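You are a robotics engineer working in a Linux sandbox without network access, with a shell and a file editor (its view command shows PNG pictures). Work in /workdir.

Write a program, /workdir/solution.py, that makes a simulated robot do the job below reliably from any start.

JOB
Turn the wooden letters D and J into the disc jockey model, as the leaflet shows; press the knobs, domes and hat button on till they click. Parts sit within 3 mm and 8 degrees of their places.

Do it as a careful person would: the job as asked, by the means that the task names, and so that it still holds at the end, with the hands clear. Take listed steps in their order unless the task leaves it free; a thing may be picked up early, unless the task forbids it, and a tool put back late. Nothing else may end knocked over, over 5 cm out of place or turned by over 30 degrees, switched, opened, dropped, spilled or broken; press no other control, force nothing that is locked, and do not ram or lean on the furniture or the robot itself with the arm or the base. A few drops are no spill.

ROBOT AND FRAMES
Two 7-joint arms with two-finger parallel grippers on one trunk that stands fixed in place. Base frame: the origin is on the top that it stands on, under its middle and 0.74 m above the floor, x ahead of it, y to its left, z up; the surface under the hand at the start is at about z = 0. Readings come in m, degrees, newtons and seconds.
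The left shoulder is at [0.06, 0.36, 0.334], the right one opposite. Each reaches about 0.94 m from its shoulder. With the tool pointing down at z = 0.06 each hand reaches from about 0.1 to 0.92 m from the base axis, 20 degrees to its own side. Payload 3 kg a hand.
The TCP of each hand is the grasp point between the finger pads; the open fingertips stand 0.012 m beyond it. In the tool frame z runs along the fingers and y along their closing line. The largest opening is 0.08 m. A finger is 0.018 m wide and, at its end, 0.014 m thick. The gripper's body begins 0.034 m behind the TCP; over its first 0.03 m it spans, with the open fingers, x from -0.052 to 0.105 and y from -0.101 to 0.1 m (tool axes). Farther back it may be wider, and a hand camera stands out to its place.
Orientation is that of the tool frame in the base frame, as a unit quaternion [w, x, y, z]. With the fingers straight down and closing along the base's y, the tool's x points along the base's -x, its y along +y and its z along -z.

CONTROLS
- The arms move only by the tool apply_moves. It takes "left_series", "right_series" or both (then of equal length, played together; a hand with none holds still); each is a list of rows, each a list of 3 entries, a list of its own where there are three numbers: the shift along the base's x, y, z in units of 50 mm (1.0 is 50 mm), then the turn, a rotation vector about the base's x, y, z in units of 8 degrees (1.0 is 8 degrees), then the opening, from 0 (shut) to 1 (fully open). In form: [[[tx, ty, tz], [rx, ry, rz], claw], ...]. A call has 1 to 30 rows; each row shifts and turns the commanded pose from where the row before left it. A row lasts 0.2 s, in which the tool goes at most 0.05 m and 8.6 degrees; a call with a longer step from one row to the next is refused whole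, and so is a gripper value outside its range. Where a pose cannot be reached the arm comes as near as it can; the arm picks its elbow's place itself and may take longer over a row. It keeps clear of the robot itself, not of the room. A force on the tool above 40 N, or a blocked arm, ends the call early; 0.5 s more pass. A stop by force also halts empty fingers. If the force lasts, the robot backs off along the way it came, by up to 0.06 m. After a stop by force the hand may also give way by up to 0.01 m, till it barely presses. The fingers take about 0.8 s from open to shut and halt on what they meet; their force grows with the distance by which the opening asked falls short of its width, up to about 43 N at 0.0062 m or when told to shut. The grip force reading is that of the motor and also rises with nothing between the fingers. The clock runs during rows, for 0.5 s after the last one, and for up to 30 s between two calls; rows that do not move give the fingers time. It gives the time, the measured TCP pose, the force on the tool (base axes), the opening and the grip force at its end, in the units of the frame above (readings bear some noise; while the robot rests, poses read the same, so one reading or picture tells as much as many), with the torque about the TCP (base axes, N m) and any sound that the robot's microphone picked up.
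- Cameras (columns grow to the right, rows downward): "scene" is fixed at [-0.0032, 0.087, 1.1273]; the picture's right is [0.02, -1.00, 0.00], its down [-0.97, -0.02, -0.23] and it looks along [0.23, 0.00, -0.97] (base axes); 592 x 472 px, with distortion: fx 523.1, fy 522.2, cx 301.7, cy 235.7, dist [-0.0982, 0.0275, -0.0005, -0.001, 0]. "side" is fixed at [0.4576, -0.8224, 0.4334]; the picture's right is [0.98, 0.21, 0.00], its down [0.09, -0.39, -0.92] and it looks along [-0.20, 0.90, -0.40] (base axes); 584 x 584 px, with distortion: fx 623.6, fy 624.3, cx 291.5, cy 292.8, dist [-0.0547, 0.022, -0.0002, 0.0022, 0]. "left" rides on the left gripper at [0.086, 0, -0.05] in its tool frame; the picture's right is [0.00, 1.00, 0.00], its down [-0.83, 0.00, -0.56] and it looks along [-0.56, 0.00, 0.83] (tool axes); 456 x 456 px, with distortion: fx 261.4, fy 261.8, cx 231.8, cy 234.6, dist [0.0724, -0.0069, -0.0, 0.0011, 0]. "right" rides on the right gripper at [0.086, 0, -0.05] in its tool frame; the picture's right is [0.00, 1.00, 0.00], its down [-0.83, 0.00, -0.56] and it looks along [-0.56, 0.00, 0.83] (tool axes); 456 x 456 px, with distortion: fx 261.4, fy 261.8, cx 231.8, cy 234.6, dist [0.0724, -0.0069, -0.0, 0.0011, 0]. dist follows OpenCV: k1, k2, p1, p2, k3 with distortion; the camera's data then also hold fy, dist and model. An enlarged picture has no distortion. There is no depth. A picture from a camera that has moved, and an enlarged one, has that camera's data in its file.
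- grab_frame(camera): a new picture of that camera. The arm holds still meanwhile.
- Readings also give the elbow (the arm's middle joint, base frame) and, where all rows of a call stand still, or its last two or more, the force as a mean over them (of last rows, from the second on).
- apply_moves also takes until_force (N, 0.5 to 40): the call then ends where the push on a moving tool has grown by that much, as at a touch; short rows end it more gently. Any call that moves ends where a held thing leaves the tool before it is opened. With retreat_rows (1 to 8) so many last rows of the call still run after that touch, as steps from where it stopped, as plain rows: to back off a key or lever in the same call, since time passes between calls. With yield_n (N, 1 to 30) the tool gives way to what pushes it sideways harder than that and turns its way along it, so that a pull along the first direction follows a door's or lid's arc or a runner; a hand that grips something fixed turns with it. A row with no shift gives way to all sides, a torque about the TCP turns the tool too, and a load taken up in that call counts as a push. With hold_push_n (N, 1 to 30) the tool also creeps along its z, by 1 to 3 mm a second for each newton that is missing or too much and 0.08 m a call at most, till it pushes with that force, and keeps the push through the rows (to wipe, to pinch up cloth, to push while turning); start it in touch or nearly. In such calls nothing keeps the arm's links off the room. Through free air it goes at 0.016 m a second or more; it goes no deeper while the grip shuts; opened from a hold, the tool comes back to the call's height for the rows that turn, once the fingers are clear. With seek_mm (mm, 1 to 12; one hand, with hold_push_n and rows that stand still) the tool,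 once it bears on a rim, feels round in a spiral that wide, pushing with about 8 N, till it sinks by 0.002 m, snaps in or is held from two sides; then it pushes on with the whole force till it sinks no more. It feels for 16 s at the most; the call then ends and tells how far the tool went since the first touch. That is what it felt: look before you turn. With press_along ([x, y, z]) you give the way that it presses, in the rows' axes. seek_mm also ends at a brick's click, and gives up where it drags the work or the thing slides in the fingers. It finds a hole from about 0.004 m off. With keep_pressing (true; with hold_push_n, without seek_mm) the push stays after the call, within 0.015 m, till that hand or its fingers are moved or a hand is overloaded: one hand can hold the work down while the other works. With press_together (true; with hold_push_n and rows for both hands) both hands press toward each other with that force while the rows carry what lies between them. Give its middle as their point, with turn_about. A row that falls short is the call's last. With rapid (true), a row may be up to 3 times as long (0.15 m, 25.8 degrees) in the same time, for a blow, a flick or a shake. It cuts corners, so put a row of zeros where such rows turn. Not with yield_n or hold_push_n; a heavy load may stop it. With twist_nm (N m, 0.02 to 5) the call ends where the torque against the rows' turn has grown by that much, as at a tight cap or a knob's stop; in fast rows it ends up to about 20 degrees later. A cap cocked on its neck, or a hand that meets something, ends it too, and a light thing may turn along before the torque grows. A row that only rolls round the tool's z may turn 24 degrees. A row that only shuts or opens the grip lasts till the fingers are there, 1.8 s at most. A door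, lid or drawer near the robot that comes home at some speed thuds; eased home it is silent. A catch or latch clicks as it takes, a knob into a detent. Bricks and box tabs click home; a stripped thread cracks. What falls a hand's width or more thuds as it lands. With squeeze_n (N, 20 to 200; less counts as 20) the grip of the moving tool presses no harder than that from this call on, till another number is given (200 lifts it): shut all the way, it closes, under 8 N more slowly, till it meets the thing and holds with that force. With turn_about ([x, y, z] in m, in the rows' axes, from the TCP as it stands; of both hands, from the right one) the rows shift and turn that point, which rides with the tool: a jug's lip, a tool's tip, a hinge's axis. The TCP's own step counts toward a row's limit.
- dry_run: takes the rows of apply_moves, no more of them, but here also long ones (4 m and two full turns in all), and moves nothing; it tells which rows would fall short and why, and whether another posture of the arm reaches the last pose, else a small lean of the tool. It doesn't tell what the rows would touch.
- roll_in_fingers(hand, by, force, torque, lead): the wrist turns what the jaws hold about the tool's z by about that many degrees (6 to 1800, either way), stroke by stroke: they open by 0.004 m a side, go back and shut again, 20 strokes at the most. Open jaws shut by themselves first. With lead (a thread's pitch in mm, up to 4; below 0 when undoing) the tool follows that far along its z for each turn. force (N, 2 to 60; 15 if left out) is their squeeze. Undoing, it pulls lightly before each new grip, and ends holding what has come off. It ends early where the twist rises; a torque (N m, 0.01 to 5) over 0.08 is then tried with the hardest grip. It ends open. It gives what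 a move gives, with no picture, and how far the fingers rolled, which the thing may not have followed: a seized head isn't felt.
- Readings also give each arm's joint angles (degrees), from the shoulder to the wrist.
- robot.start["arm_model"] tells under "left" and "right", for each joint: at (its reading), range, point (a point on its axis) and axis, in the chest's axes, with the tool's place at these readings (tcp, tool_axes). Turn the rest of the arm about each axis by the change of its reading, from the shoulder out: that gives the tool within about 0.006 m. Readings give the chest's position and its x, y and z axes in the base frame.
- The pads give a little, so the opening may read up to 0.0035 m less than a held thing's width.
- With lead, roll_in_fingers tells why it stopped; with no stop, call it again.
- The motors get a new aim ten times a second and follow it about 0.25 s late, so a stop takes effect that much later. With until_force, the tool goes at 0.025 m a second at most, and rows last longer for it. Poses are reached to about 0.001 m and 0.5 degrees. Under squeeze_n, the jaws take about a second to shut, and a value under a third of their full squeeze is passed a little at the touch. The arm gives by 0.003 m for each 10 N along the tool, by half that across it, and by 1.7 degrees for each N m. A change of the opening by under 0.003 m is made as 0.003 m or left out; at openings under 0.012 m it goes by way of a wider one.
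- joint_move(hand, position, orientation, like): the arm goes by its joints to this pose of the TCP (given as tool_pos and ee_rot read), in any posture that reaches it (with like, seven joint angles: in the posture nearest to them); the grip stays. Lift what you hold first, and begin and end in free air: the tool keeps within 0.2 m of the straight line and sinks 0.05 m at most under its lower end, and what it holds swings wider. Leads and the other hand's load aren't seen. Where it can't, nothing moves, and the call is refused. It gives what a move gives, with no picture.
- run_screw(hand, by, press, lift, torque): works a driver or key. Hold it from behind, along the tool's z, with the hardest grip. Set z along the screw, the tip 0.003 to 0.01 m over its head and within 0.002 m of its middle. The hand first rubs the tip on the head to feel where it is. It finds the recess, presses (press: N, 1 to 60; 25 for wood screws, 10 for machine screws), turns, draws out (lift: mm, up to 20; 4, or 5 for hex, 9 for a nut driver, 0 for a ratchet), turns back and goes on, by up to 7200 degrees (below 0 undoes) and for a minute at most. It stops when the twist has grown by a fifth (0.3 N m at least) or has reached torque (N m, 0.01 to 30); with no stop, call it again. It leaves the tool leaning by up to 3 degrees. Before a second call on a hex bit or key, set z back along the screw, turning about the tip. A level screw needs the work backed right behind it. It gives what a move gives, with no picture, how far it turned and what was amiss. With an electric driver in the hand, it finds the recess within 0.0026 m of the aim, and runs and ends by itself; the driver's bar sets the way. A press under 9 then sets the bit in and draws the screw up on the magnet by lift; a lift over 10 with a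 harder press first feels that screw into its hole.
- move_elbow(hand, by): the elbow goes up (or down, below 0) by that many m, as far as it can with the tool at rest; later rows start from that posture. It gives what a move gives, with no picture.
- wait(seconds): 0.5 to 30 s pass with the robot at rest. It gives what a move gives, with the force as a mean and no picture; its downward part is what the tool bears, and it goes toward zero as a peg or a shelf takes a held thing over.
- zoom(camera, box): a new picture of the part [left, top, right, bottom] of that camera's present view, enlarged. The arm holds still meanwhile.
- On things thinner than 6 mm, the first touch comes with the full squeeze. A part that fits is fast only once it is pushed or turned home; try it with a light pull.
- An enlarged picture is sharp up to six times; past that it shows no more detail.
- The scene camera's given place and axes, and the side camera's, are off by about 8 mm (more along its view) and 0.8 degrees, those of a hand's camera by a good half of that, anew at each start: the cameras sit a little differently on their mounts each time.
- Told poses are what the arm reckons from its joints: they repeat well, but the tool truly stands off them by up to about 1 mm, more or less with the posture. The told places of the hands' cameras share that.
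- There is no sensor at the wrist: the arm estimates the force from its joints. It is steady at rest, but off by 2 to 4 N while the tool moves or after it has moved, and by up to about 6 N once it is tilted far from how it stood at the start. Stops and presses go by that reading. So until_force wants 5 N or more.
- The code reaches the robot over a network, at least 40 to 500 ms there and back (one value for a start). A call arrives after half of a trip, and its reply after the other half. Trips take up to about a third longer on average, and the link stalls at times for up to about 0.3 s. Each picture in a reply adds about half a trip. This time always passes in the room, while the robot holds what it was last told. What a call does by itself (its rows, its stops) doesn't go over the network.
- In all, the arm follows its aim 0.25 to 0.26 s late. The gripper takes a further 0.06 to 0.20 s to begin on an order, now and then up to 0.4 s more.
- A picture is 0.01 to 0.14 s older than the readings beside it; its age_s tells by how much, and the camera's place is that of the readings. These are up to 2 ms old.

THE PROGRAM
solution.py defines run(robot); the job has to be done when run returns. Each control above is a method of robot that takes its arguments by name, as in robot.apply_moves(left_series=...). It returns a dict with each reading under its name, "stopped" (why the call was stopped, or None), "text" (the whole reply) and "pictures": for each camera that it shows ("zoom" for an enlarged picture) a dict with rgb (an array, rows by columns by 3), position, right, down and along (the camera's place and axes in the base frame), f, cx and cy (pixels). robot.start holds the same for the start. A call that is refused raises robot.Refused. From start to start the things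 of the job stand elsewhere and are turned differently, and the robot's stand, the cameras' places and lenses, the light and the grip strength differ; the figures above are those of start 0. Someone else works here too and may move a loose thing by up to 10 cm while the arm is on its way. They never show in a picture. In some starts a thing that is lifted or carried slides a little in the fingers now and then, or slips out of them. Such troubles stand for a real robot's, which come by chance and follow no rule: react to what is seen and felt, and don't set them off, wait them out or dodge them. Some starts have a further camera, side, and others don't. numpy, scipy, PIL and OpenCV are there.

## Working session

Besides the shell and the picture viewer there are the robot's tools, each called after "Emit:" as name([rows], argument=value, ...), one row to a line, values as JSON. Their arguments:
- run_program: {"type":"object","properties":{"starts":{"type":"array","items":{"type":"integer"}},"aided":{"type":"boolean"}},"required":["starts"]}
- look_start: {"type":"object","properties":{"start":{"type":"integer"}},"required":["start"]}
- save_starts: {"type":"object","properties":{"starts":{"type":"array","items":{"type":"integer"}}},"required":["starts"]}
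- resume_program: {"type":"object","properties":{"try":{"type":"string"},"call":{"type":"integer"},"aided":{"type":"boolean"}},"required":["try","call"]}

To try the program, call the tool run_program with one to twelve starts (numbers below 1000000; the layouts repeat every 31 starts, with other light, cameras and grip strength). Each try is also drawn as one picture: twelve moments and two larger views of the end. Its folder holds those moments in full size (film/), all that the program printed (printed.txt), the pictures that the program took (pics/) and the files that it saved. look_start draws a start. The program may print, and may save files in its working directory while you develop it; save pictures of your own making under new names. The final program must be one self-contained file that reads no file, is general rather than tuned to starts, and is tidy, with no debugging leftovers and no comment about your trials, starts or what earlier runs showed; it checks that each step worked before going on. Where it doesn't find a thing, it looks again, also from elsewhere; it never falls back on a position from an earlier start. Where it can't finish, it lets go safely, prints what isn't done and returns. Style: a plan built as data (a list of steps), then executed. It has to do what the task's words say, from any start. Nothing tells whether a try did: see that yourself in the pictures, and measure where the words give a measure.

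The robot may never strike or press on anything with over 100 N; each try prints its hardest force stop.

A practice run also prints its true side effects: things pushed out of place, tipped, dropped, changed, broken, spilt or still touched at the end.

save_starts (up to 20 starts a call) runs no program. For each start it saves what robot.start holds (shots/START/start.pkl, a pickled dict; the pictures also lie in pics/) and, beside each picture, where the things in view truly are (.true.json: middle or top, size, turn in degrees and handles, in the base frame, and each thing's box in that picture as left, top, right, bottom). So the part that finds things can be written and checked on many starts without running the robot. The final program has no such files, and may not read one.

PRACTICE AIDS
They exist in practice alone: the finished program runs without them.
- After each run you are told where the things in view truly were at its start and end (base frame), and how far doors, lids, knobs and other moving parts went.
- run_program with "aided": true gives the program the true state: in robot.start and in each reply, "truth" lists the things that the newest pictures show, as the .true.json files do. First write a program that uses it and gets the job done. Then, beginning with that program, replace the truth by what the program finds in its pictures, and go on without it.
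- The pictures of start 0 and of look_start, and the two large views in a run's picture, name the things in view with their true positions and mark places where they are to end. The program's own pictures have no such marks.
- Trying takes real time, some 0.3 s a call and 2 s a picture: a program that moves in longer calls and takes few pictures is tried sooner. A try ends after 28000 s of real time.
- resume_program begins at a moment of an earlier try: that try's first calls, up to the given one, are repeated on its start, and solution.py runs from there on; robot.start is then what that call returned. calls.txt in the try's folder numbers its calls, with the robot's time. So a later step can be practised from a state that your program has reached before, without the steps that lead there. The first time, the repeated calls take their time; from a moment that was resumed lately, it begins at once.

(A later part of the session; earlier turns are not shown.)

```bash
cd /workdir; cat src/70_cell.py
```

```text
# ----------------------------------------------------------------------------
# The robot in its room
# ----------------------------------------------------------------------------

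LOOK_DIRECTIONS = np.array([turn(2, azimuth * DEG) @ turn(1, slant * DEG) @ UP for slant, azimuths in (
    (5, [0]), (28, range(0, 360, 45)), (48, range(15, 360, 30))) for azimuth in azimuths])
IN_PLACE = (2.8 * MM, 7.5 * DEG)
TIME_ALLOWED = 4500  # seconds, after which nothing new is begun


def flattened(part):
    """The part laid exactly on the face on which it lies as near as can be seen; else as it is."""
    ups = part.kind.rests[:, 2, :3] @ part.pose[:3, :3].T
    up = ups[ups[:, 2].argmax()]
    if angle_between(up, UP) * part.shape.radius > 1.2 * MM:
        return part
    return part.moved(nudged(np.eye(4), np.r_[0, 0, 0, vector_of(rot_onto(up, UP))], part.centre))


class Cell:
    """The robot and what it knows of its surroundings."""

    def __init__(self, robot):
        self.robot, self.reply = robot, robot.start
        self.rng = np.random.default_rng(1)
        self.hands = [Hand(self, side) for side in ('left', 'right')]
        self.corner, self.doubt = None, 0.03
        self.mounts = [Body(TRUNK, np.eye(4))] + [Body(FOOT, frame(pos=hand.chain.shoulder * [1, 1, 0]))
                                                  for hand in self.hands]
        self.furniture = []  # the leaflet and the boards
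        self.model = []      # the stage and the parts that stand on it
        self.loose = []      # the other parts, as far as they are found
        self.cloth = np.zeros((0, 3))
        self.active = self.hands[0]  # the hand that moved last
        self.snaps = 0       # how many clicks were heard
        self.clicked = {}    # for each step, whether its part has clicked
        self.attempts, self.patience = Counter(), 0
        self.stops = Counter()  # for each step, how often its part was put down on the way
        self.vetted = []     # the loose parts that were checked for getting hemmed in by the model
        self.rescues = 0     # how many of them had to be moved early
        self.setbacks = 0    # since a step was last completed
        self.refusals = 0    # how many of them were lanes that an arm could not enter
        self.doubts = []     # places that need a new look

    def call(self, name, **arguments):
        reply = getattr(self.robot, name)(**arguments)
        self.reply = {**self.reply, **reply}
        self.snaps += any(line.startswith('heard') and ('snap' in line or 'click' in line)
                          for line in reply['text'].splitlines())
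        return reply

    # -- keeping track of the work

    def placed(self, step):
        return next((body for body in self.model if body.step is step), None)

    def done(self, step):
        return bool(self.placed(step)) and (not step.clicks or self.clicked.get(step, False))

    @property
    def in_time(self):
        return self.reply['time'] < TIME_ALLOWED

    def next_step(self):
        names = {body.step.name for body in self.model[1:]}
        return next((step for step in PLAN if not self.done(step) and names.issuperset(step.after)
                     and self.attempts[step] < self.patience and self.in_time), None)

    def missing(self):
        """The kinds of the parts that are not known to be on the model, on the table or in a hand."""
        known = self.model[1:] + self.loose + [hand.load for hand in self.hands if hand.load]
        return list((Counter(step.kind for step in PLAN) - Counter(body.kind for body in known)).elements())

    def note_setback(self, look_again):
        self.setbacks += 1
        if self.active.lane:
            self.active.shunned.append(self.active.lane.pose)
        if look_again and self.model:
            self.cast_doubt(self.active.pose[:3, 3])

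    def cast_doubt(self, point):
        self.doubts.append(np.r_[np.clip(point[:2], np.maximum(self.corner[:2] - TABLE, [0.1, -9]), self.corner[:2]), 0])

    def forget_setbacks(self):
        self.setbacks = self.refusals = 0
        for hand in self.hands:
            hand.lane, hand.shunned = None, []

    @property
    def whim(self):
        """How much chance has a say in a choice, so that a new attempt differs from the last."""
        return min(0.1 * self.setbacks, 0.5)

    @property
    def berth(self):
        """How much further off the feet to plan, after the controller has turned a lane down."""
        return 4 * MM * (self.refusals % 3)

    @property
    def least_share(self):
        """How much of a thing's outline a picture has to show; less once it was looked for again and again."""
        return max(0.66 - 0.05 * self.setbacks, 0.4)

    # -- the lie of things

    @property
    def bodies(self):
        return self.mounts + self.furniture + self.model + self.loose

    @contextmanager
    def supposing(self, model, loose):
        actual, self.model, self.loose = (self.model, self.loose), model, loose
        try:
            yield
        finally:
            self.model, self.loose = actual

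    def near(self, point, distance=0.2, without=()):
        return [body for body in self.bodies
                if body not in without and norm(body.centre - point) < body.shape.radius + distance]

    def space(self, hand, other_q=None, more=(), without=()):
        other = hand.other
        pose = other.pose if other_q is None else other.chain.tool(other_q)
        riding = other.riding_balls()
        balls = np.vstack([other.balls(other_q), np.c_[carry(pose, riding[:, :3]), riding[:, 3]]])
        balls[:len(BALLS), 3] += 0.015 * (BALL_LINK > 2)
        balls = np.vstack([balls] + [arm.chain.keep_out + [0, 0, 0, self.berth] for arm in self.hands])
        bodies = [body for body in self.bodies if body not in without] + list(more)
        return Space(bodies, self.cloth, self.corner - self.doubt, balls)

    def floor_under(self, points):
        """The height of the table, a board or the stage under each point."""
        floor = np.zeros(points.shape[:-1])
        for body in self.furniture + self.model[:1]:
            corners = body.shape.corners[:8]
            over = box_distance(carry(inverse(body.pose), points)[..., :2], corners.min(0)[:2], corners.max(0)[:2]) < 0
            floor = np.maximum(floor, over * corners[:, 2].max())
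        return floor

    def on_holder(self, part):
        """Whether a part sits on one of the right board's pegs."""
        pose = inverse(self.furniture[-1].pose) @ part.pose
        return pose[2, 2] > 0.95 and norm(HOLDERS[:, :2] * MM - pose[:2, 3]).min() < 9 * MM

    def on_table(self, points, margin):
        inward = (self.corner - points)[..., :2]
        return np.all((inward > margin) & (inward < TABLE - margin), -1)

    def settled(self, part):
        """The pose of a part as it would lie: flat on a face and on its floor, if it is all but so."""
        pose = part.pose
        if part.kind.turns == ROUND:
            pose = pose @ frame(turn(2, np.arctan2(pose[2, 0], -pose[2, 1])))
        part = flattened(Body(part.kind, pose))
        sinks = np.min(part.cloud[:, 2] - self.floor_under(part.cloud))
        return shifted(part.pose, -sinks * UP) if abs(sinks) < 2.5 * MM else part.pose

    def free_spots(self, part, count=3):
        """Places with a level floor and room round them, where a part can be put down; the best first."""
        spots = np.array(list(itertools.product(np.arange(0.2, self.corner[0] - 0.12, 0.02), np.arange(-0.5, 0.51, 0.02), [0])))
        ring = turn(2, np.arange(12) * 30 * DEG) @ X
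        floors = self.floor_under(spots[:, None] + np.vstack([ring * part.shape.radius * share for share in (0.5, 1.2)]))
        spots = (spots + floors[:, :1] * UP)[(np.ptp(floors, axis=1) == 0) & self.on_table(spots, 0.14)]
        points = np.vstack([self.cloth] + [body.cloud for body in self.bodies if body is not part])
        room = cKDTree(points[points[:, 2] > 0.008, :2]).query(spots[:, :2])[0]
        merit = np.minimum(room, 0.12) - 0.3 * np.abs(spots[:, 0] - 0.38) - 0.08 * np.abs(spots[:, 1])
        merit = np.where(room > part.shape.radius + 0.02, merit + self.rng.normal(0, 0.1 * self.whim, len(merit)), -np.inf)
        for _ in range(count):
            if np.isfinite(merit.max()):
                yield spots[merit.argmax()]
                merit[norm(spots - spots[merit.argmax()]) < 0.1] = -np.inf

    def move_model(self, motion, pivot):
        for body in self.model:
            body.move(level(motion, pivot))

    def hands_for(self, point):
        """The hands, the better placed first."""
        return sorted(self.hands, key=lambda hand: norm(hand.chain.shoulder - point) + 0.1 * hand.parked - bool(hand.load))

    # -- taking pictures

    def first_look(self):
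        views = [View(self.call('zoom', camera=name, box=[0, 0, *picture['rgb'].shape[1::-1]])['pictures']['zoom'],
                      Camera()) for name, picture in self.robot.start['pictures'].items()]
        self.corner = find_corner(views)
        self.furniture = [Body(LEAFLET, frame(pos=self.corner + LEAFLET_FROM_CORNER))]

    def overview(self, hand, eye, target):
        """Pictures of the table from about a given place."""
        offsets = np.array([(0, 0, 0), (-0.06, 0, 0.03), (0, -0.07 * np.sign(eye[1]), 0), (0, 0, 0.08)])
        options = [camera_poses(target, [unit(eye + offset - target)], [norm(eye + offset - target)], (22, 32))[0]
                   for offset in offsets]
        hand.other.park()
        if hand.go_to_any(np.concatenate(options), np.repeat([0, 0.6, 0.6, 0.8], len(options[0]))) is None:
            return []
        return hand.tiles(2)

    def survey(self):
        views, jitter = [], 0.04 * bool(self.model or self.setbacks)
        middle = self.corner[1] - TABLE[1] / 2
        for hand, side in zip(self.hands, (1, -1)):
            for x, y in ((0.2, 0.16), (0.46, 0.16), (0.5, 0.47), (0.26, 0.5)):
                eye = np.array([x, middle + side * y, 0.42]) + self.rng.uniform(-jitter, jitter, 3)
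                views += self.overview(hand, eye, np.array([0.18 + 0.45 * x, eye[1] - 0.02 * side, 0]))
        return views

    def go_look(self, points, earlier, hands=None, without=(), distances=(0.19, 0.25)):
        """Brings a camera to where it sees points from another side than the earlier views; gives its hand, or None."""
        centre = (points.min(0) + points.max(0)) / 2
        others = self.near(centre, without=without)
        samples = points[spread_out(points, 12)] + 0.004 * UP
        costs = [4 * np.mean(nearest_depth(others, eye, samples - eye) < 0.97) for eye in centre + 0.22 * LOOK_DIRECTIONS]
        for view in earlier:
            closeness = np.minimum(1, (0.25 / norm(view.eye - centre)) ** 2)
            costs += 3 * closeness * np.exp(-(angle_between(LOOK_DIRECTIONS, view.eye - centre) / (45 * DEG)) ** 2)
        poses, which, distance = camera_poses(centre, LOOK_DIRECTIONS, distances, (12, 28))
        high = carry(poses, np.vstack([box_corners(HAND_BOXES), 0.012 * Z + np.outer([1, -1], 0.055 * Y)]))
        high = high[..., 2].min(1) > TRAVEL_HEIGHT
        for hand in hands or self.hands_for(centre):
            hand.other.park()
            if hand.go_to_any(poses[high], (np.array(costs)[which] + 4 * distance)[high]) is not None:
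                return hand

    def look(self, points, earlier, count, **options):
        """Up to count close pictures of points."""
        views = []
        for _ in range(count):
            hand = self.go_look(points, earlier + views, **options)
            if hand:
                views.append(hand.zoom_on(points, 0.022))
        return views

    # -- finding things

    def sights(self, views, points, without=()):
        """The views that show some of the points, read for paints."""
        views = [view for view in views if view.holds(view.project(points)[0]).mean() > 0.25]
        sights = [Sight(view, self.near(points.mean(0), 0.3, without), self.corner) for view in views]
        return [sight for sight in sights if np.mean(sight.labels_at(points) != UNSEEN) > 0.25]

    def learn_from(self, body, views):
        """Improves the mount of each camera that has seen a body from three sides."""
        for hand in self.hands:
            own = [(view, [body]) for view in views if view.camera is hand.camera]
            if len(own) > 2:
                fit = fit_edges(own, self.near(body.centre, without=[body]), spread(3, 5), (2.5, 1.5, 0.8, 0.8),
                                wobble=1.0, blur=0.3, learn=True)
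                if fit.share > 0.7:
                    hand.camera.correction, hand.camera.covariance = fit.lesson

    def examine(self, blob, views, keen):
        """The missing part that a blob is, if any; takes further views where it is in doubt."""
        sights = []
        for looks, most_rivalry in ((0, 0.8), (2, 0.9), (2, 0.93), (2, 1)):
            views += self.look(blob.points, [sight.view for sight in sights], looks)
            sights = self.sights(views, blob.points)
            blobs = find_blobs(sights, np.maximum(blob.points.min(0) - 0.008, [-9, -9, 0]), blob.points.max(0) + 0.008,
                               0.0025)
            blob = next((new for new in blobs if new.colour == blob.colour), None)
            kinds = [kind for kind in dict.fromkeys(self.missing()) if blob and blob.may_be(kind)]
            if not kinds:
                return None
            findings = search(kinds, blob, sights, self.near(blob.centre), self.rng)
            if findings: say('   examine', desc(findings[0].body), 'views %d share %.2f colour %.2f rival %.2f' % (len(sights), findings[0].fit.share, findings[0].colour, rivalry(findings)))  #D
            if findings and findings[0].convincing and len(sights) > 2 and rivalry(findings) <= most_rivalry:
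                break
            if not (findings and findings[0].fit.share > 0.55 or keen and most_rivalry < 0.93):
                return None
        if findings[0].plausible:
            self.learn_from(findings[0].body, [sight.view for sight in sights])
            return findings[0].body

    def identify(self, views, middle, reach):
        """Adds the missing parts that lie within reach of a place to the loose ones."""
        views, top = list(views), max(0.08, max(body.cloud[:, 2].max() for body in self.model) + 0.04)
        low = np.maximum(middle - reach, [0, self.corner[1] - TABLE[1], 0])
        high = np.r_[np.minimum(middle + reach, self.corner)[:2], top]
        blobs = find_blobs([Sight(view, self.bodies, self.corner) for view in views], low, high, 0.004)
        cloths = [blob.points for blob in blobs if blob.volume > 0.0008 and blob.colour < WHITE]
        if cloths and not len(self.cloth):
            self.cloth = heaped(cloths[0])
        supports = cKDTree(np.vstack([body.cloud for body in self.model]))
        blobs = [blob for blob in blobs if blob.points[:, 2].min() < 0.05 or supports.query(blob.points)[0].min() < 0.015]
        blobs.sort(key=lambda blob: (blob.points[:, 2].min() > 0.02, blob.colour))
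        for keen, blob in itertools.product((False, True), blobs):
            while self.in_time and any(map(blob.may_be, self.missing())) and (body := self.examine(blob, views, keen)):
                goals = [step.body(self.model[0]) for step in PLAN if step.kind is body.kind and not self.placed(step)]
                goals = [goal for goal in goals if alike(body.kind, body.pose, goal.pose, *IN_PLACE)]
                self.model += goals
                self.loose += [] if goals else [body]

    @property
    def table_middle(self):
        return self.corner - np.r_[TABLE / 2, 0]

    def model_on(self, slab_pose, views):
        """The stage near a slab, turned as its pegs and what stands on them show, and how well it fits the views."""
        views = [view for view in views if view.holds(view.project(carry(slab_pose, STAGE.shape.cloud))[0]).mean() > 0.2]
        model, options = self.model or [Body(STAGE, np.eye(4))], [(0, None)]
        for half_turn, offset in itertools.product((0, np.pi) if views else (), 11 * MM * np.array([0 * X, X, -X, Y, -Y])):
            stage = Body(STAGE, slab_pose @ frame(turn(2, half_turn), offset))
            stage = stage.moved(fit_edges([(view, [stage]) for view in views], (), spread((8, 8, 0.3), (0.05, 0.05, 2)),
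                                          (9, 6, 3, 1.5), 400, 0.5, 0.3).motion)
            parts = [part.moved(stage.pose @ inverse(model[0].pose)) for part in model[1:]]
            fit = fit_edges([(view, [Body(STAGE_PEGS, stage.pose)] + parts) for view in views], (),
                            spread((1, 1, 0.3), (0.05, 0.05, 0.3)), (2, 1), 200, 0.5, 0.3)
            options.append((fit.share, [stage] + parts))
        return max(options, key=lambda option: option[0])

    def find_stage(self, views):
        slabs, options = [], []
        while len(slabs) < 4 and not any(share > 0.6 for share, _ in options):
            slabs.append(find_slab(views, STAGE, self.table_middle, 0.45, range(0, 180, 2), slabs, 0.05))
            options.append(self.model_on(slabs[-1].pose, views))
            say('   stage', desc(slabs[-1]), 'share %.2f' % options[-1][0])  #D
        share, model = max(options, key=lambda option: option[0])
        if share > 0.5:
            self.model, self.vetted = model, []

    def find_furniture(self, views):
        def refined(body, shift, angle, reaches):
            prior = spread((shift, shift, 0.1), (0.01, 0.01, angle))
            return body.moved(fit_edges([(view, [body]) for view in views], (), prior, reaches, 400, 0.5, 0.5).motion)

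        self.corner, self.doubt = find_corner(views, self.corner, (0.04, 0.04)), 0.012
        leaflet = refined(Body(LEAFLET, frame(pos=self.corner + LEAFLET_FROM_CORNER)), 15, 3, (20, 12, 6, 3, 2))
        self.find_stage(views)
        left, right = (find_slab(views, BOARD, self.table_middle + side * 0.3 * Y, 0.25, range(-20, 21), self.model[:1], 0.19)
                       for side in (1, -1))
        self.furniture = [leaflet, refined(left, 4, 1, (4, 3, 2)), Body(PEG_BOARD, refined(right, 4, 1, (4, 3, 2)).pose)]

    # -- looking again

    def verify(self, part, views):
        """Whether a part of the model sits in its place; takes further views where in doubt, and strikes it off if not."""
        views, others = list(views), self.near(part.centre, without=[part])
        for looks in (0, 2, 2):
            views += self.look(part.cloud, views, looks, without=[part])
            sights = self.sights(views, part.cloud, [part])
            if not sights:
                continue
            turned = look_alikes(part)[2:3] if part.kind.turns == 1 else []
            findings = [weigh(body, sights, others, spread((1.2, 1.2, 3), 4)) for body in [part] + turned]
            best = findings[0]
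            say('   verify', part.step.name, diff(part.pose, best.body.pose), 'views %d share %.2f of %.0f colour %.2f rival %.2f' % (len(sights), best.fit.share, best.fit.support[:, 1].sum(), best.colour, rivalry(findings)))  #D
            keep(sights[-1].view, [best.body], others)  #D
            if (best.convincing and best.fit.evidence > 15 and rivalry(findings) < 0.9
                    and alike(part.kind, best.body.pose, part.pose, *IN_PLACE)):
                return True
        if not sights or (best.plausible and rivalry(findings) < 1.1
                          and alike(part.kind, best.body.pose, part.pose, *np.multiply(IN_PLACE, 1.3))):
            return True
        self.model.remove(part)
        return False

    def model_fit(self, views):
        return fit_edges([(view, self.model) for view in views], self.loose, spread((5, 5, 1), (0.1, 0.1, 2)),
                         (8, 5, 3, 1.5, 0.8), 120, 0.6, 0.2)

    def check_model(self, views, thorough=False):
        """Follows the stage if it was moved, and checks the parts on it from the top down: those in view, or all."""
        views = [view for view in views if view.holds(view.project(self.model[0].cloud)[0]).mean() > 0.1]
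        fit = self.model_fit(views) if views else None
        if fit is None or fit.support[:, 1].sum() < 300:
            return
        say('   model', diff(self.model[0].pose, fit.motion @ self.model[0].pose), 'share %.2f of %.0f' % (fit.share, fit.support[:, 1].sum()))  #D
        if fit.share > 0.5:
            self.move_model(fit.motion, self.model[0].centre)
        else:
            views = self.look_over(self.model[0].centre, 0.25)
            self.find_stage(views)
        for part in self.model[:0:-1]:
            if (not any(part.step.name in other.step.after for other in self.model[1:])
                    and (thorough or self.sights(views, part.cloud, [part]))):
                self.verify(part, views)

    def check_loose(self, views):
        """Forgets the loose parts that the views don't show where they were."""
        for part in list(self.loose):
            sights = self.sights(views, part.cloud, [part])
            if len(sights) > 1:
                finding = weigh(part, sights, self.near(part.centre, without=[part]))
                if not (finding.plausible and alike(part.kind, finding.body.pose, part.pose, 4 * MM, 10 * DEG)):
                    say('   forget', desc(part), 'share %.2f colour %.2f' % (finding.fit.share, finding.colour), diff(part.pose, finding.body.pose))  #D
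                    self.loose.remove(part)

    def look_over(self, place, reach):
        """Pictures from three sides of all that lies within reach of a place."""
        ring = place * [1, 1, 0] + turn(2, np.arange(12) * 30 * DEG) @ (reach * X) + 0.02 * UP
        return self.look(ring, [], 3, distances=(0.32, 0.38))

    def review(self, place):
        """Looks again at what lies round a place, and further afield if a part has gone."""
        say('review', place.round(3))  #D
        views = self.look_over(place, 0.16)
        if self.model[0].shape.depth(carry(inverse(self.model[0].pose), place[None]))[0] < 0.06:
            self.check_model(views)
        self.check_loose(views)
        self.identify(views, place, 0.2)
        if self.missing():
            self.review_table()

    def review_table(self):
        say('review table', [KNAME[k] for k in self.missing()])  #D
        views = self.survey()
        self.check_model(views)
        self.check_loose(views)
        self.identify(views, self.table_middle, TABLE[1] / 2)

    def inspect(self):
        """Looks the whole model over, and for any part that has left it."""
        points, count = np.vstack([body.cloud for body in self.model]), len(self.model)
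        self.check_model(self.look(points, [], 3, without=self.model, distances=(0.32, 0.38)), thorough=True)
        if len(self.model) < count:
            self.review(self.model[0].centre * [1, 1, 0])
```

```bash
cd /workdir; cat src/80_work.py
```

```text
# ----------------------------------------------------------------------------
# Taking a part, and leaving it
# ----------------------------------------------------------------------------

TOUCH_FORCE, GENTLE_FORCE, FIRM_FORCE, CLICK_FORCE = 5, 9, 18, 31
STIFFNESS = 3200  # of the arm, in N/m
HOME = 0.0025     # a push that ends within this of its goal has got there


class Watch:
    """Follows a group of bodies through the pictures of one approach."""

    def __init__(self, cell, name, bodies, prior, pivot):
        self.cell, self.name, self.bodies, self.prior, self.pivot = cell, name, bodies, prior, pivot
        self.views, self.motion = [], np.eye(4)

    def add(self, view):
        self.views.append(view)
        bodies = [body.moved(self.motion) for body in self.bodies]
        fit = fit_edges([(view, bodies) for view in self.views], self.cell.near(self.pivot, without=self.bodies), self.prior,
                        WIDE_REACHES if len(self.views) < 3 else WIDE_REACHES[1:], 300, pivot=carry(self.motion, self.pivot))
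        self.motion = fit.motion @ self.motion
        say('   watch', diff(frame(pos=self.pivot), self.motion @ frame(pos=self.pivot)), 'share %.2f last %.2f of %.0f' % (fit.share, fit.last_share, fit.support[-1, 1]), 'sd', (np.sqrt(np.diag(fit.covariance))[:3] / MM).round(2))  #D
        keep(view, [body.moved(self.motion) for body in self.bodies], self.cell.near(self.pivot, without=self.bodies))  #D
        if fit.refutes(0.72 * self.cell.least_share):
            raise Setback(f'the {self.name} is not where it was')


def without_spin(part, motion):
    """The part after a motion, but not spun about its axis if it is round."""
    moved = part.moved(motion)
    if part.kind.turns == ROUND:
        moved.pose[:3, :3] = rot_onto(part.pose[:3, 2], moved.pose[:3, 2]) @ part.pose[:3, :3]
    return moved


def see_load(hand, around=np.zeros((0, 3))):
    """Takes a picture of the load and of some points, and finds how it sits in the fingers: as gripped, or slid."""
    view = hand.zoom_on(np.vstack([hand.load.moved(hand.pose).cloud, around]), 0.02 if len(around) else 0.012)
    view.riders.pop()
    gripped, pivot = hand.gripped.moved(view.tool), view.tool[:3, 3]

    def fitted(part, shift, angle, reaches):
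        fit = fit_edges([(view, [part])], (), spread(shift, angle, view.tool), reaches, 300, 0.05, pivot=pivot)
        return fit, without_spin(part, fit.motion)

    def slid(part):
        return fitted(part, (5, 0.4, 5), (5, 15, 5), (9, 6) + WIDE_REACHES)

    firm, loose = fitted(gripped, (0.6, 0.3, 0.6), (1, 2.5, 1), (2.5,) + FINE_REACHES), slid(gripped)
    fit, part = loose if loose[0].share > firm[0].share + 0.1 else firm
    if fit.refutes(0.75):
        motions = hand.cell.rng.normal(0, [5 * MM, 0, 5 * MM, 10 * DEG, 40 * DEG, 10 * DEG], (24, 6))
        starts = view.tool @ nudged(np.eye(4), motions, np.zeros(3)) @ hand.gripped.pose
        best = max((slid(Body(part.kind, pose)) for pose in starts), key=lambda option: option[0].evidence)
        fit, part = best if best[0].evidence > max(1.25 * fit.evidence, 15) else (fit, part)
    view.riders.append(part)
    hand.load = part.moved(inverse(view.tool))
    say('   load', diff(hand.gripped.pose, hand.load.pose), 'firm %.2f slid %.2f got %.2f of %.0f' % (firm[0].share, loose[0].share, fit.share, fit.support[0, 1]))  #D
    keep(view, [part], [])  #D
    if not alike(part.kind, hand.load.pose, hand.gripped.pose, 2 * MM, 4 * DEG):
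        hand.gripped = hand.load
    hand.load_in_doubt = fit.refutes(hand.cell.least_share) or fit.support[0, 1] < 25
    return view


def close_in(cell, move):
    """Brings a hand to a part, picture by picture, and strikes it off the loose ones; gives it as last seen."""
    hand, lane = move.hand, move.lanes[0]
    say('nudge' if lane.slide.any() else 'take', desc(move.part), hand.side, 'cost %.2f' % move.cost, 'w %.0f' % (lane.width / MM), 'lean', *('%.0f' % (np.arccos(np.clip(-l.pose[2, 2], -1, 1)) / DEG) for l in move.lanes), (lane.slide / MM).round() if lane.slide.any() else '' if move.target.final else 'aside')  #D
    hand.grip(lane.width + SLACK)
    hand.enter(lane)
    cell.loose.remove(move.part)
    part = lane.part
    watch = Watch(cell, 'part', [part], spread((4, 4, 1.5), (2, 2, 6)), part.centre)
    for distance in (STANDOFF, 0, None):
        watch.add(hand.zoom_on(part.cloud, 0.012))
        part = flattened(without_spin(lane.part, watch.motion))
        if distance is not None:
            if not lane.allows(part.pose @ lane.grasp):
                cell.loose.append(part)
                raise NoWay('the part lies otherwise than planned for')
            hand.creep(backed(part.pose @ lane.grasp, distance))
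    return part


def take(cell, move):
    """Picks up a part and lifts it into free air. If that fails, the part is left to be found anew."""
    hand, lane, part = move.hand, move.lanes[0], close_in(cell, move)
    hand.grip(0)
    miss = inverse(hand.pose) @ part.pose @ lane.grasp
    say('   miss', diff(np.eye(4), miss), 'width %.1f force %.0f' % (hand.opening / MM, hand.reading('grip_force')), hand.reading('contact_force'))  #D
    if not -PAD_GIVE < hand.opening - lane.width < 2 * MM:
        hand.grip(lane.width + SLACK)
        raise Setback('the fingers did not close on the part')
    kept = frame(turn(1, vector_of(miss[:3, :3])[1]), miss[:3, 3] * [1, 0, 1])
    hand.load = hand.gripped = Body(part.kind, kept @ inverse(lane.grasp))
    hand.load_width, hand.misfits = lane.width, 0
    hand.trail = [shifted(hand.pose, lane.ways[1][-1][:3, 3] - lane.pose[:3, 3])]
    hand.glide(shifted(hand.pose, 6 * MM * UP), 0.02)
    hand.back_out()
    see_load(hand)


def let_go(hand, lane):
    """Opens the fingers and draws them back; gives the part as it was left."""
    part, hand.load = hand.load.moved(hand.pose), None
    hand.grip(lane.width + SLACK)
    offset = hand.pose[:3, 3] - lane.pose[:3, 3]
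    hand.trail = [frame(hand.pose[:3, :3], lane.ways[1][-1][:3, 3] + offset)]
    hand.glide(backed(hand.pose), 0.03)
    return part


def push(hand, goal, force):
    """Pushes down to a pose until a force has built up, and eases off; gives how far short of the pose it ended."""
    aim = shifted(goal, -(force / STIFFNESS + MM) * UP)
    stopped = hand.glide(aim, 0.012, until_force=force)
    reached = hand.pose
    say('   push %d' % force, bool(stopped), diff(goal, reached), hand.reading('contact_force'), sounds(hand.cell))  #D
    if not stopped:
        hand.play(hand.rows(reached[:3, 3] - aim[:3, 3], np.zeros(3), 2))
    return reached[2, 3] - goal[2, 3]


def wiggle(hand):
    """Leans on the load and stirs it by a millimetre, so that it slips off the bevel of its peg."""
    sinking = -GENTLE_FORCE / STIFFNESS * UP
    aim, ring = hand.pose[:3, 3] + sinking, turn(2, np.arange(12) * 60 * DEG) @ (1.2 * MM * X)
    shifts = np.diff([0 * X, sinking, *(sinking + ring), sinking], axis=0)
    if not hand.play([row for shift in shifts for row in hand.rows(shift, np.zeros(3), 2)])['stopped']:
        say('   wiggle', ((hand.pose[:3, 3] - aim) / MM).round(2), hand.reading('contact_force'))  #D
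        hand.play(hand.rows(hand.pose[:3, 3] - aim, np.zeros(3), 2))


def footing(cell, step):
    """The stage and the parts on which a step's part stands, directly or not."""
    names = set(step.after)
    for earlier in PLAN[::-1]:
        if earlier.name in names:
            names.update(earlier.after)
    return [body for body in cell.model if body.step is None or body.step.name in names]


def line_up(cell, hand, step, lane):
    """Brings the load to just over its peg, picture by picture; gives the tool's pose with the part home."""
    hand.enter(lane)
    seat, depth = lane.part.pose, step.depth * MM
    watch = Watch(cell, 'model', footing(cell, step), spread((3, 3, 1.5), (0.3, 0.3, 1.5)), seat[:3, 3])
    for height in (18 * MM, 5 * MM, 1 * MM):
        watch.add(see_load(hand, carry(seat, np.outer([0, depth], Z))))
        seat = level(watch.motion, watch.pivot) @ lane.part.pose
        goal = seat @ inverse(hand.load.pose)
        if hand.load_in_doubt:
            raise NoWay('it is not clear how the part sits in the fingers')
        if not lane.allows(goal):
            break
        if hand.pose[2, 3] > goal[2, 3] + depth + height:
            hand.creep(shifted(goal, (depth + height) * UP))
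    cell.move_model(watch.motion, watch.pivot)
    if not lane.allows(goal):
        raise NoWay('the part or the model has shifted')
    return goal


def fit_on(cell, hand, step, lane):
    """Pushes the load home on its peg, no harder than it takes, lets go and looks at it."""
    def push_on(force):
        return push(hand, shifted(hand.pose, (goal[2, 3] - hand.pose[2, 3]) * UP), force)

    hand.misfits += 1
    goal, snaps = line_up(cell, hand, step, lane), cell.snaps
    hand.trail.append(hand.pose)
    on_peg = step.depth * MM - HOME if step.clicks else max(HOME, 0.3 * step.depth * MM)
    short = push(hand, goal, GENTLE_FORCE)
    for force in (GENTLE_FORCE, FIRM_FORCE):
        if short > on_peg:
            wiggle(hand)
            short = push_on(force)
    if short > on_peg:
        raise Setback('the part does not go home')
    if step.clicks and cell.snaps == snaps:
        push_on(FIRM_FORCE)
    let_go(hand, lane)
    cell.model.append(step.body(cell.model[0]))
    cell.clicked[step] = cell.snaps > snaps
    view = hand.zoom_on(cell.model[-1].cloud, 0.02)
    hand.back_out()
    if not cell.verify(cell.model[-1], [view]):
        raise Setback('the part does not sit as it should')


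def press_home(cell, step):
    """Presses on a part with the shut fingertips until it clicks."""
    part, snaps = cell.placed(step), cell.snaps
    move = plan_press(cell, part)
    hand, lane = move.hand, move.lanes[0]
    hand.grip(0)
    hand.enter(lane)
    watch = Watch(cell, 'model', footing(cell, step), spread((3, 3, 1.5), (0.3, 0.3, 1.5)), part.centre)
    watch.add(hand.zoom_on(part.cloud, 0.04))
    above = level(watch.motion, watch.pivot) @ lane.pose
    hand.creep(backed(above))
    hand.creep(above)
    hand.trail.append(hand.pose)
    for force in (CLICK_FORCE, CLICK_FORCE + 6):
        if cell.snaps == snaps:
            short = push(hand, shifted(above, -HOVER * UP), force)
    cell.clicked[step] = cell.snaps > snaps or abs(short) < HOME
    hand.back_out()
    if not cell.clicked[step]:
        raise Setback('the part does not click')


def nudge(cell, move):
    """Pushes a part over the table with a fingertip; it is then to be found anew."""
    hand, lane, part = move.hand, move.lanes[0], close_in(cell, move)
    hand.glide(shifted(hand.pose, lane.slide), 0.025, until_force=GUARD_FORCE)
    say('   nudged', diff(lane.pose, hand.pose), hand.reading('contact_force'), sounds(cell))  #D
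    eased = shifted(hand.pose, -3 * MM * unit(lane.slide))
    hand.trail = [shifted(eased, (lane.ways[1][-1][2, 3] - eased[2, 3]) * UP), eased]
    hand.shunned.append(lane.pose)
    cell.cast_doubt(part.centre + lane.slide)
    hand.back_out()


def set_down(cell, hand, lane):
    """Lowers the load onto a free spot until it touches and lets go; it is then to be found anew."""
    hand.enter(lane)
    see_load(hand)
    goal = lane.part.pose @ inverse(hand.load.pose)
    goal = goal if lane.allows(goal) and not hand.load_in_doubt else lane.pose
    hand.trail.append(hand.pose)
    if not hand.glide(shifted(goal, 0.012 * UP), 0.025, until_force=GUARD_FORCE):
        push(hand, goal, TOUCH_FORCE)
    cell.cast_doubt(let_go(hand, lane).centre)
    hand.back_out()
```

```bash
cd /workdir; cat src/90_run.py src/75_plan.py src/78_moves.py
```

```text
# ----------------------------------------------------------------------------
# Carrying out the plan
# ----------------------------------------------------------------------------

ATTEMPTS = (16, 24)  # for each step, in the first pass over the plan and by the end of the second


def prepare(cell):
    """Finds the table, how the hands' cameras sit, the stage and the parts."""
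    if not cell.hands[-1].calibrated:
        cell.first_look()
        for hand in cell.hands:
            hand.calibrate()
    views = cell.survey()
    cell.find_furniture(views)
    if not cell.model:
        raise NoWay('the stage was not found')
    cell.identify(views, cell.table_middle, TABLE[1] / 2)
    if cell.missing():
        cell.review_table()


def clear_up(cell):
    """Brings the hands into free air, and looks again wherever something has gone wrong."""
    for hand in cell.hands:
        hand.back_out()
    if not cell.model:
        prepare(cell)
    while cell.doubts and cell.in_time:
        cell.review(cell.doubts.pop())


def deliver(cell, hand, step):
    """Fits a hand's load in its place if that can be done as it is held; else puts it down."""
    lane = None
    if step and hand.load.kind is step.kind and hand.misfits < 3 and not hand.load_in_doubt:
        lane = lane_to(hand, final_target(cell, step))
    if lane:
        fit_on(cell, hand, step, lane)
    else:
        set_down(cell, hand, lane_aside(hand))


def carry_out(cell, move, step):
    """Pushes a part, or takes it and leaves it at its target."""
    if move.lanes[0].slide.any():
        nudge(cell, move)
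        return
    take(cell, move)
    if not move.target.final and move.part.kind is step.kind:
        cell.stops[step] += 1
    lane = not move.target.final and not move.hand.load_in_doubt and lane_to(move.hand, move.target)
    if lane:
        set_down(cell, move.hand, lane)
    else:
        deliver(cell, move.hand, step)


def advance(cell, step):
    """Does the next thing that a step calls for. A part that has fallen on the stage is taken before its twin."""
    holding, parts = [hand for hand in cell.hands if hand.load], [part for part in cell.loose if part.kind is step.kind]
    if holding:
        deliver(cell, holding[0], step)
    elif cell.placed(step):
        press_home(cell, step)
    elif parts:
        fallen = [part for part in parts if cell.floor_under(part.centre) > 10 * MM]
        carry_out(cell, plan_rescue(cell, step) or plan_fetch(cell, step, fallen or parts), step)
    else:
        cell.attempts[step] += 4
        cell.review_table()


def attempt(cell, name, action, *arguments):
    """Tries an action; notes what went wrong, if anything, so that the next attempt goes another way."""
    try:
        clear_up(cell)
        action(cell, *arguments)
        return True
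    except Exception as trouble:
        say('TROUBLE', name, repr(trouble), '' if isinstance(trouble, Setback) else traceback.format_exc())  #D
        print(f'{name}: {trouble}')
        cell.note_setback(look_again=not isinstance(trouble, NoWay))
        return False


def work_on(cell, step):
    """Advances a step, unless a new look has shown that it is done or that an earlier one isn't."""
    if step is cell.next_step():
        advance(cell, step)


def assemble(cell):
    """Works through the plan, always on the first step that is open; looks the model over at the end."""
    for cell.patience in ATTEMPTS:
        for _ in range(3):
            while step := cell.next_step():
                say('==', step.name, cell.attempts[step])  #D
                attempt(cell, step.name, work_on, step)
                cell.attempts[step] += 1
                if cell.done(step):
                    cell.forget_setbacks()
                    checkpoint(cell, 's%d' % PLAN.index(step))  #D
            if not cell.in_time or attempt(cell, 'inspection', Cell.inspect) and not cell.next_step():
                break
        if all(map(cell.done, PLAN)):
            return


def finish(cell):
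    """Puts down what is still held, and takes the hands out of the way."""
    for hand in cell.hands:
        if hand.load:
            deliver(cell, hand, None)
    for hand in cell.hands:
        hand.park()


def run(robot):
    cell = resumed(robot) or Cell(robot)  #D
    cell = Cell(robot)  #F
    if any(attempt(cell, 'finding the things', clear_up) for _ in range(4)):
        checkpoint(cell, 'stock')  #D
        assemble(cell)
        any(attempt(cell, 'finishing', finish) for _ in range(4))
    undone = [step.name for step in PLAN if not cell.done(step)]
    print('Not done: ' + ', '.join(undone) if undone else 'The disc jockey model is complete.')
    say('END', undone, 'rss', __import__('resource').getrusage(0).ru_maxrss // 1024)  #D


# ----------------------------------------------------------------------------
# The plan, in the leaflet's order
# ----------------------------------------------------------------------------

@dataclass(eq=False)
class Step:
    name: str
    kind: Kind
    seat: tuple          # where its socket's mouth comes to lie, in mm in the stage's frame
    depth: float         # how far the peg reaches into it, in mm
    after: tuple = ()    # the steps that it stands on
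    clicks: bool = False

    def body(self, stage):
        return Body(self.kind, stage.pose @ frame(pos=np.array(self.seat) * MM), self)


PLAN = [
    Step('left desk leg', LEG, (-43, -42, 18), 11),
    Step('right desk leg', LEG, (43, -42, 18), 11),
    Step('desk top', DESK, (0, -42, 58), 21, ('left desk leg', 'right desk leg')),
    Step('left record', RECORD, (-43, -42, 68), 11, ('desk top',)),
    Step('right record', RECORD, (43, -42, 68), 11, ('desk top',)),
    Step('mixer', MIXER, (0, -42, 68), 7, ('desk top',)),
    Step('rear knob', KNOB, (0, -29, 82), 7, ('mixer',), clicks=True),
    Step('front knob', KNOB, (0, -55, 82), 7, ('mixer',), clicks=True),
    Step('trousers', TROUSERS, (0, 24, 18), 10.2),
    Step('shirt', SHIRT, (0, 24, 64), 10, ('trousers',)),
    Step('reaching arm', REACHING_ARM, (-27, 24, 88), 10, ('shirt',)),
    Step('raised arm', RAISED_ARM, (27, 24, 88), 10, ('shirt',)),
    Step('J head', HEAD, (0, 24, 103), 9, ('shirt',)),
    Step('D hat', HAT, (0, 24, 157), 7, ('J head',)),
    Step('headphones', HEADPHONES, (0, 24, 191.6), 15.4, ('D hat',)),
    Step('hat button', BUTTON, (0, 24, 200.3), 7, ('headphones',), clicks=True),
    Step('left speaker', SPEAKER, (-96, 30, 18), 10.2),
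    Step('right speaker', SPEAKER, (96, 30, 18), 10.2),
    Step('left dome', DOME, (-96, 30, 80), 8, ('left speaker',), clicks=True),
    Step('right dome', DOME, (96, 30, 80), 8, ('right speaker',), clicks=True),
]


# ----------------------------------------------------------------------------
# Planning the moves of a part
# ----------------------------------------------------------------------------

EASY = 1.3        # a move that costs less is taken without looking for a better one
STOP_COST = 2.0   # of putting a part down and taking it again
HASTY = 0.6       # a search with so much haste takes about the first way that it finds
TIP_COST = 0.7    # of letting it drop the last bit into its rest
YAWS = frame(turn(2, np.arange(12) * 30 * DEG))
HOVER = 0.007
LONGEST_PUSH = 0.038  # a part that is pushed further without a new look slips off the fingertip


@dataclass
class Target:
    """Poses at one place, any of which will do for a part, each with the cost of what remains from there."""
    poses: np.ndarray
    costs: np.ndarray
    final: bool = False


@dataclass
class Move:
    cost: float = np.inf
    hand: Hand = None
    part: Body = None
    lanes: list = None  # where it is taken and where it is left
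    target: Target = None


def cheapest(moves):
    return min(moves, key=lambda move: move.cost, default=Move())


def takings_of(cell, part, least_gap=LEAST_GAP, shift=0 * X):
    """The sites of those hands that can take a part as it lies, or after a shift; the better placed first.

    A part on a holder is taken over its socket, since it binds on the peg if it is lifted by one end.
    """
    poses = shifted(cell.settled(part), shift) @ part.kind.symmetries
    grasps = grasps_of(part.kind, 6 * MM) if cell.on_holder(part) and least_gap > 0 else grasps_of(part.kind)
    sites = (Site(hand, part, poses, grasps, False, least_gap) for hand in cell.hands_for(part.centre))
    return [site for site in sites if best_lanes([site], haste=HASTY)[1]]


def leaving(taking, target):
    """The site at which a part, taken at another, is left at a target."""
    return Site(taking.hand, taking.part, target.poses, taking.grasps, True, LEAST_GAP, taking.barred + target.costs)


def plan_move(takings, target, limit=np.inf):
    """The best way to bring a part to a target in one grasp, if it costs less than a limit."""
    best = Move()
    for taking in takings:
        if best.cost > target.costs.min() + EASY:
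            cost, lanes = best_lanes([taking, leaving(taking, target)], min(best.cost, limit))
            best = cheapest([best, Move(cost, taking.hand, taking.part, lanes, target)])
    return best


def resting_poses(spot, rest):
    return shifted(YAWS @ rest, spot + 0.3 * MM * UP)


def stopover(cell, part, spot, rest, target):
    """A rest on a spot as a target, in those turns from which one more grasp leads to the next target; or None."""
    costs = np.full(len(YAWS), np.inf)
    for hand in cell.hands_for(spot):
        taking = Site(hand, part, resting_poses(spot, rest), grasps_of(part.kind), False)
        sites = [taking, leaving(taking, target)]
        while (found := best_lanes(sites, costs.min() + 1.5, 300, HASTY))[1]:
            index = taking.parts.index(found[1][0].part)
            costs[index], taking.costs[:, index] = min(costs[index], found[0]), np.inf
    usable, releases = np.isfinite(costs), [rest, *part.kind.tipped(rest)]
    if usable.any():
        return Target(np.concatenate([resting_poses(spot, release)[usable] for release in releases]),
                      np.concatenate([costs[usable] + STOP_COST + TIP_COST * (release is not rest) for release in releases]))


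def plan_way(cell, takings, goal, direct=True):
    """The first move of the cheapest way to a goal, with up to two stops on the table."""
    part, best, targets = takings[0].part, plan_move(takings, goal) if direct else Move(), [goal]
    rests = [rest for rest in part.kind.rests if rest[2, 2] > -0.5]
    for count in (1, 2):
        stops = []
        for target, spot, rest in itertools.product(targets, cell.free_spots(part), rests):
            if best.cost > count * (STOP_COST + 2 * EASY):
                if stop := stopover(cell, part, spot, rest, target):
                    stops.append(stop)
                    best = cheapest([best, plan_move(takings, stop, best.cost)])
        targets = sorted(stops, key=lambda stop: stop.costs.min())[:1]
    return best


def final_target(cell, step):
    poses = step.body(cell.model[0]).pose @ step.kind.symmetries
    return Target(poses, np.zeros(len(poses)), final=True)


def choose_move(cell, step, parts, least_gap):
    """The move that brings a step on, with any of some parts."""
    goal, options = final_target(cell, step), [takings for part in parts if (takings := takings_of(cell, part, least_gap))]
    move = cheapest(plan_move(takings, goal, EASY + STOP_COST * (1 + cell.stops[step])) for takings in options)
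    return move if move.lanes else cheapest(plan_way(cell, takings, goal) for takings in options)


def last_step_for(part):
    return next(step for step in PLAN[::-1] if step.kind is part.kind)


def plan_aside(cell, part):
    """A move that puts a part on a free spot until its turn comes."""
    takings = takings_of(cell, part)
    return plan_way(cell, takings, final_target(cell, last_step_for(part)), direct=False) if takings else Move()


def gets_hemmed_in(cell, part):
    """Whether a part would be out of reach behind the model by the time that it is needed."""
    earlier = PLAN[:PLAN.index(last_step_for(part))]
    if norm(part.centre - cell.model[0].centre) > 0.25 or len(earlier) < 2:
        return False
    with cell.supposing(cell.model[:1] + [step.body(cell.model[0]) for step in earlier],
                        [other for other in cell.loose if last_step_for(other) not in earlier]):
        return not takings_of(cell, part)


def blockers(cell, step, parts):
    """The other loose parts that bar the best move for a step."""
    with cell.supposing(cell.model, parts):
        lanes = choose_move(cell, step, parts, LEAST_GAP).lanes or []
    places = [(place, lane.width + SLACK) for lane in lanes for way in lane.ways
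              for start, end in zip([lane.pose, *way], way) for place in (start, *stations(start, end, 0.018))]
    return [other for other in cell.loose if other not in parts
            and any(np.isinf(tightness(hand_distances(other.cloud, *place), LEAST_GAP)) for place in places)]


def lane_to(hand, target):
    """The lane along which a hand can leave its load at a target, or None."""
    grasp = Grasps.single(inverse(hand.load.pose), hand.load_width)
    for least_gap in (LEAST_GAP, -1 * MM):
        lanes = best_lanes([Site(hand, hand.load, target.poses, grasp, True, least_gap, target.costs)])[1]
        if lanes:
            return lanes[0]


def lane_aside(hand):
    """A lane that leaves the load on a free spot: on a face if that can be, else as it hangs from the fingers."""
    hanging = hand.load.moved(frame(TOOL_DOWN))
    lowest = min(hanging.cloud[:, 2].min(), -FINGER_BOXES[0, 1, 2] - 2 * MM)
    rests = [] if hand.load_in_doubt else [rest for rest in hand.load.kind.rests if rest[2, 2] > -0.5]
    for rest in rests + [shifted(hanging.pose, -lowest * UP)]:
        for spot in hand.cell.free_spots(hand.load, 4):
            if lane := lane_to(hand, Target(resting_poses(spot, rest), np.zeros(len(YAWS)))):
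                return lane
    raise NoWay('there is no room to put the part down')


def touches(part, point):
    """Ways to hold the shut fingertips just over a point on a part, as grasps without a width."""
    tips, found = FINGER_BOXES[0, 1] * np.array([(1, 1, 1), (1, -1, 1), (-1, 1, 1), (-1, -1, 1)]), []
    for group, angles in enumerate(itertools.product(range(0, 360, 15), range(-45, 46, 15), (-12, 0, 12))):
        yaw, lean, roll = np.array(angles) * DEG
        rot = turn(2, yaw) @ TOOL_DOWN @ turn(1, lean) @ turn(0, roll)
        pose = frame(rot, point - rot @ tips[tips @ rot[2] < (tips @ rot[2]).min() + 0.1 * MM].mean(0))
        if min(hand_distances(part.cloud, pose, 0)) > -3 * MM:
            found.append((inverse(part.pose) @ shifted(pose, HOVER * UP), 0.0, 1.5 * abs(lean) + 5 * abs(roll), group))
    return Grasps(*map(np.array, zip(*found)))


def plan_press(cell, part):
    """A way to press on the top of a round part."""
    grasps, best = touches(part, carry(part.pose, part.shape.high[2] * Z)), Move()
    for hand in cell.hands_for(part.centre):
        cost, lanes = best_lanes([Site(hand, part, part.pose[None], grasps, False)], best.cost - 0.3)
        best = cheapest([best, Move(cost, hand, part, lanes)])
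    if not best.lanes:
        raise NoWay('there is no way to press on the part')
    return best


def free_slides(cell, part):
    """Distinct shifts by which a part can slide without running into anything; to the roomiest place first."""
    points, slides = part.cloud[spread_out(part.cloud, 80)], []
    others = cell.near(part.centre, without=[part])
    cloth = cKDTree(np.vstack([cell.cloth, UP]))
    tall = np.vstack([cell.cloth] + [body.cloud for body in others])
    tall = cKDTree(np.vstack([tall[tall[:, 2] > 0.03], UP])[:, :2])

    def off_feet(shifts):
        return np.min([norm((part.centre + shifts - hand.chain.shoulder)[:, :2]) for hand in cell.hands], 0) - 0.15

    for direction in turn(2, np.arange(24) * 15 * DEG) @ X:
        shifts = np.outer(np.arange(0, 0.121, 0.005), direction)
        swept = points + shifts[:, None]
        gaps = np.array([cloth.query(swept)[0].min(1)]
                        + [body.shape.depth(carry(inverse(body.pose), swept)).min(1) for body in others])
        free = np.all(gaps > np.minimum(gaps[:, :1], 2 * MM) - 1 * MM, 0) & cell.on_table(part.centre + shifts, 0.05)
        free &= off_feet(shifts) > min(off_feet(shifts)[0], 0.06) - 2 * MM
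        slides += list(shifts[np.logical_and.accumulate(free)][4::3])
    slides = np.reshape(slides, (-1, 3))
    merits = np.minimum(tall.query((part.centre + slides)[:, :2])[0], off_feet(slides)).clip(max=0.12) - 0.3 * norm(slides)
    merits += cell.rng.normal(0, 0.05 * cell.whim, len(slides))
    while np.isfinite(merits).any():
        best = slides[merits.argmax()]
        merits[norm(slides - best) < 0.35 * norm(best)] = -np.inf
        yield best


def last_passage(points, boxes, way):
    """How far points have to go along a way until the last has left some boxes, and which point that is."""
    times = (boxes[:, :, None] - points) / np.where(np.abs(way) < 1e-6, 1e-6, way)
    entries, exits = times.min(1).max(-1), times.max(1).min(-1)
    exits = np.where(entries < exits, exits, -np.inf).max(0)
    return exits.max(), exits.argmax()


def pushes(part, slide):
    """Ways to hold a fingertip low behind a part, the hand shut or wide open, as grasps. Square on and central is cheap."""
    way, points, found = unit(slide), part.cloud[spread_out(part.cloud, 200)], []
    middle = np.r_[carry(part.pose, part.kind.middle)[:2], points[:, 2].min()]
    pair, finger = FINGER_BOXES.copy(), FINGER_BOXES + MAX_OPENING / 2 * Y
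    pair[:, 0, 1] = -pair[:, 1, 1]
    pushers = [(0, pair, 0)] + [(MAX_OPENING, np.sort(finger * [1, side, 1], 1), side * roll * DEG)
                                for side in (1, -1) for roll in (0, 15)]
    ways = itertools.product(np.arange(24) * 15 * DEG, np.arange(-45, 46, 15) * DEG, pushers)
    for group, (yaw, lean, (opening, boxes, roll)) in enumerate(ways):
        rot = turn(2, np.arctan2(way[1], way[0]) + yaw) @ TOOL_DOWN @ turn(1, lean) @ turn(0, roll)
        tip = box_corners(boxes[:1]) @ rot.T
        tip = tip[tip[:, 2] < tip[:, 2].min() + 0.1 * MM].mean(0)
        for aside, height in itertools.product((0, 0.01, -0.01), (2.5 * MM, 8.5 * MM)):
            place = middle + aside * np.cross(UP, way) + height * UP - tip
            (clear, _), (firm, contact) = (last_passage((points - place) @ rot, boxes + [[-margin], [margin]], way @ rot)
                                           for margin in (3 * MM, -2 * MM))
            if firm > max(clear - 0.4 * norm(slide), -1):
                cost = (abs(np.sin(2 * yaw)) + 60 * abs(aside) + 50 * height + 0.5 * bool(opening) + 20 * (clear - firm)
                        + 2 * abs(roll) + 60 * max(0, points[contact, 2] - middle[2] - 0.02))
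                found.append((inverse(part.pose) @ frame(rot, place - clear * way), opening - SLACK, cost, group))
    return Grasps(*map(np.array, zip(*found)))


def plan_slide(cell, part, slide):
    """The best way to push a part by a given shift."""
    lying = Body(part.kind, cell.settled(part))
    grasps, best = pushes(lying, slide), Move()
    for hand in cell.hands_for(part.centre):
        cost, lanes = best_lanes([Site(hand, part, lying.pose[None], grasps, False, slide=slide)], best.cost - 0.5, 800, 0.2)
        best = cheapest([best, Move(cost, hand, part, lanes)])
    return best


def plan_nudge(cell, part):
    """A push over the first stretch of a way to where a part can be taken; failing that, of any free way."""
    def slides():
        others = []
        for slide in itertools.islice(free_slides(cell, part), 24):
            if takings_of(cell, part, shift=slide):
                yield slide
            else:
                others.append(slide)
        yield from others

    tried = []
    for slide in () if cell.on_holder(part) else slides():
        if all(angle_between(slide, other) > 5 * DEG for other in tried):
            tried.append(slide)
            if (move := plan_slide(cell, part, unit(slide) * min(norm(slide) + 3 * MM, LONGEST_PUSH))).lanes:
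                return move
    return Move()


def plan_rescue(cell, step):
    """A move that brings out a part of a later step which the growing model would hem in, if there is one."""
    for part in cell.loose:
        if part.kind is not step.kind and part not in cell.vetted and cell.rescues < 6:
            cell.vetted.append(part)
            if gets_hemmed_in(cell, part):
                cell.rescues += 1
                move = plan_aside(cell, part)
                move = move if move.lanes else plan_nudge(cell, part)
                if move.lanes:
                    return move


def plan_fetch(cell, step, parts):
    """The move for one of some parts; failing that, one that makes room for it, or one that passes by a hair."""
    move = choose_move(cell, step, parts, LEAST_GAP)
    if not move.lanes and cell.attempts[step] % 4 < 3:
        move = cheapest(plan_aside(cell, other) for other in blockers(cell, step, parts))
        move = move if move.lanes else cheapest(plan_nudge(cell, part) for part in parts)
    move = move if move.lanes else choose_move(cell, step, parts, -1.5 * MM)
    if not move.lanes:
        cell.attempts[step] += 2
        raise Setback('there is no way to take the part')
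    return move
```

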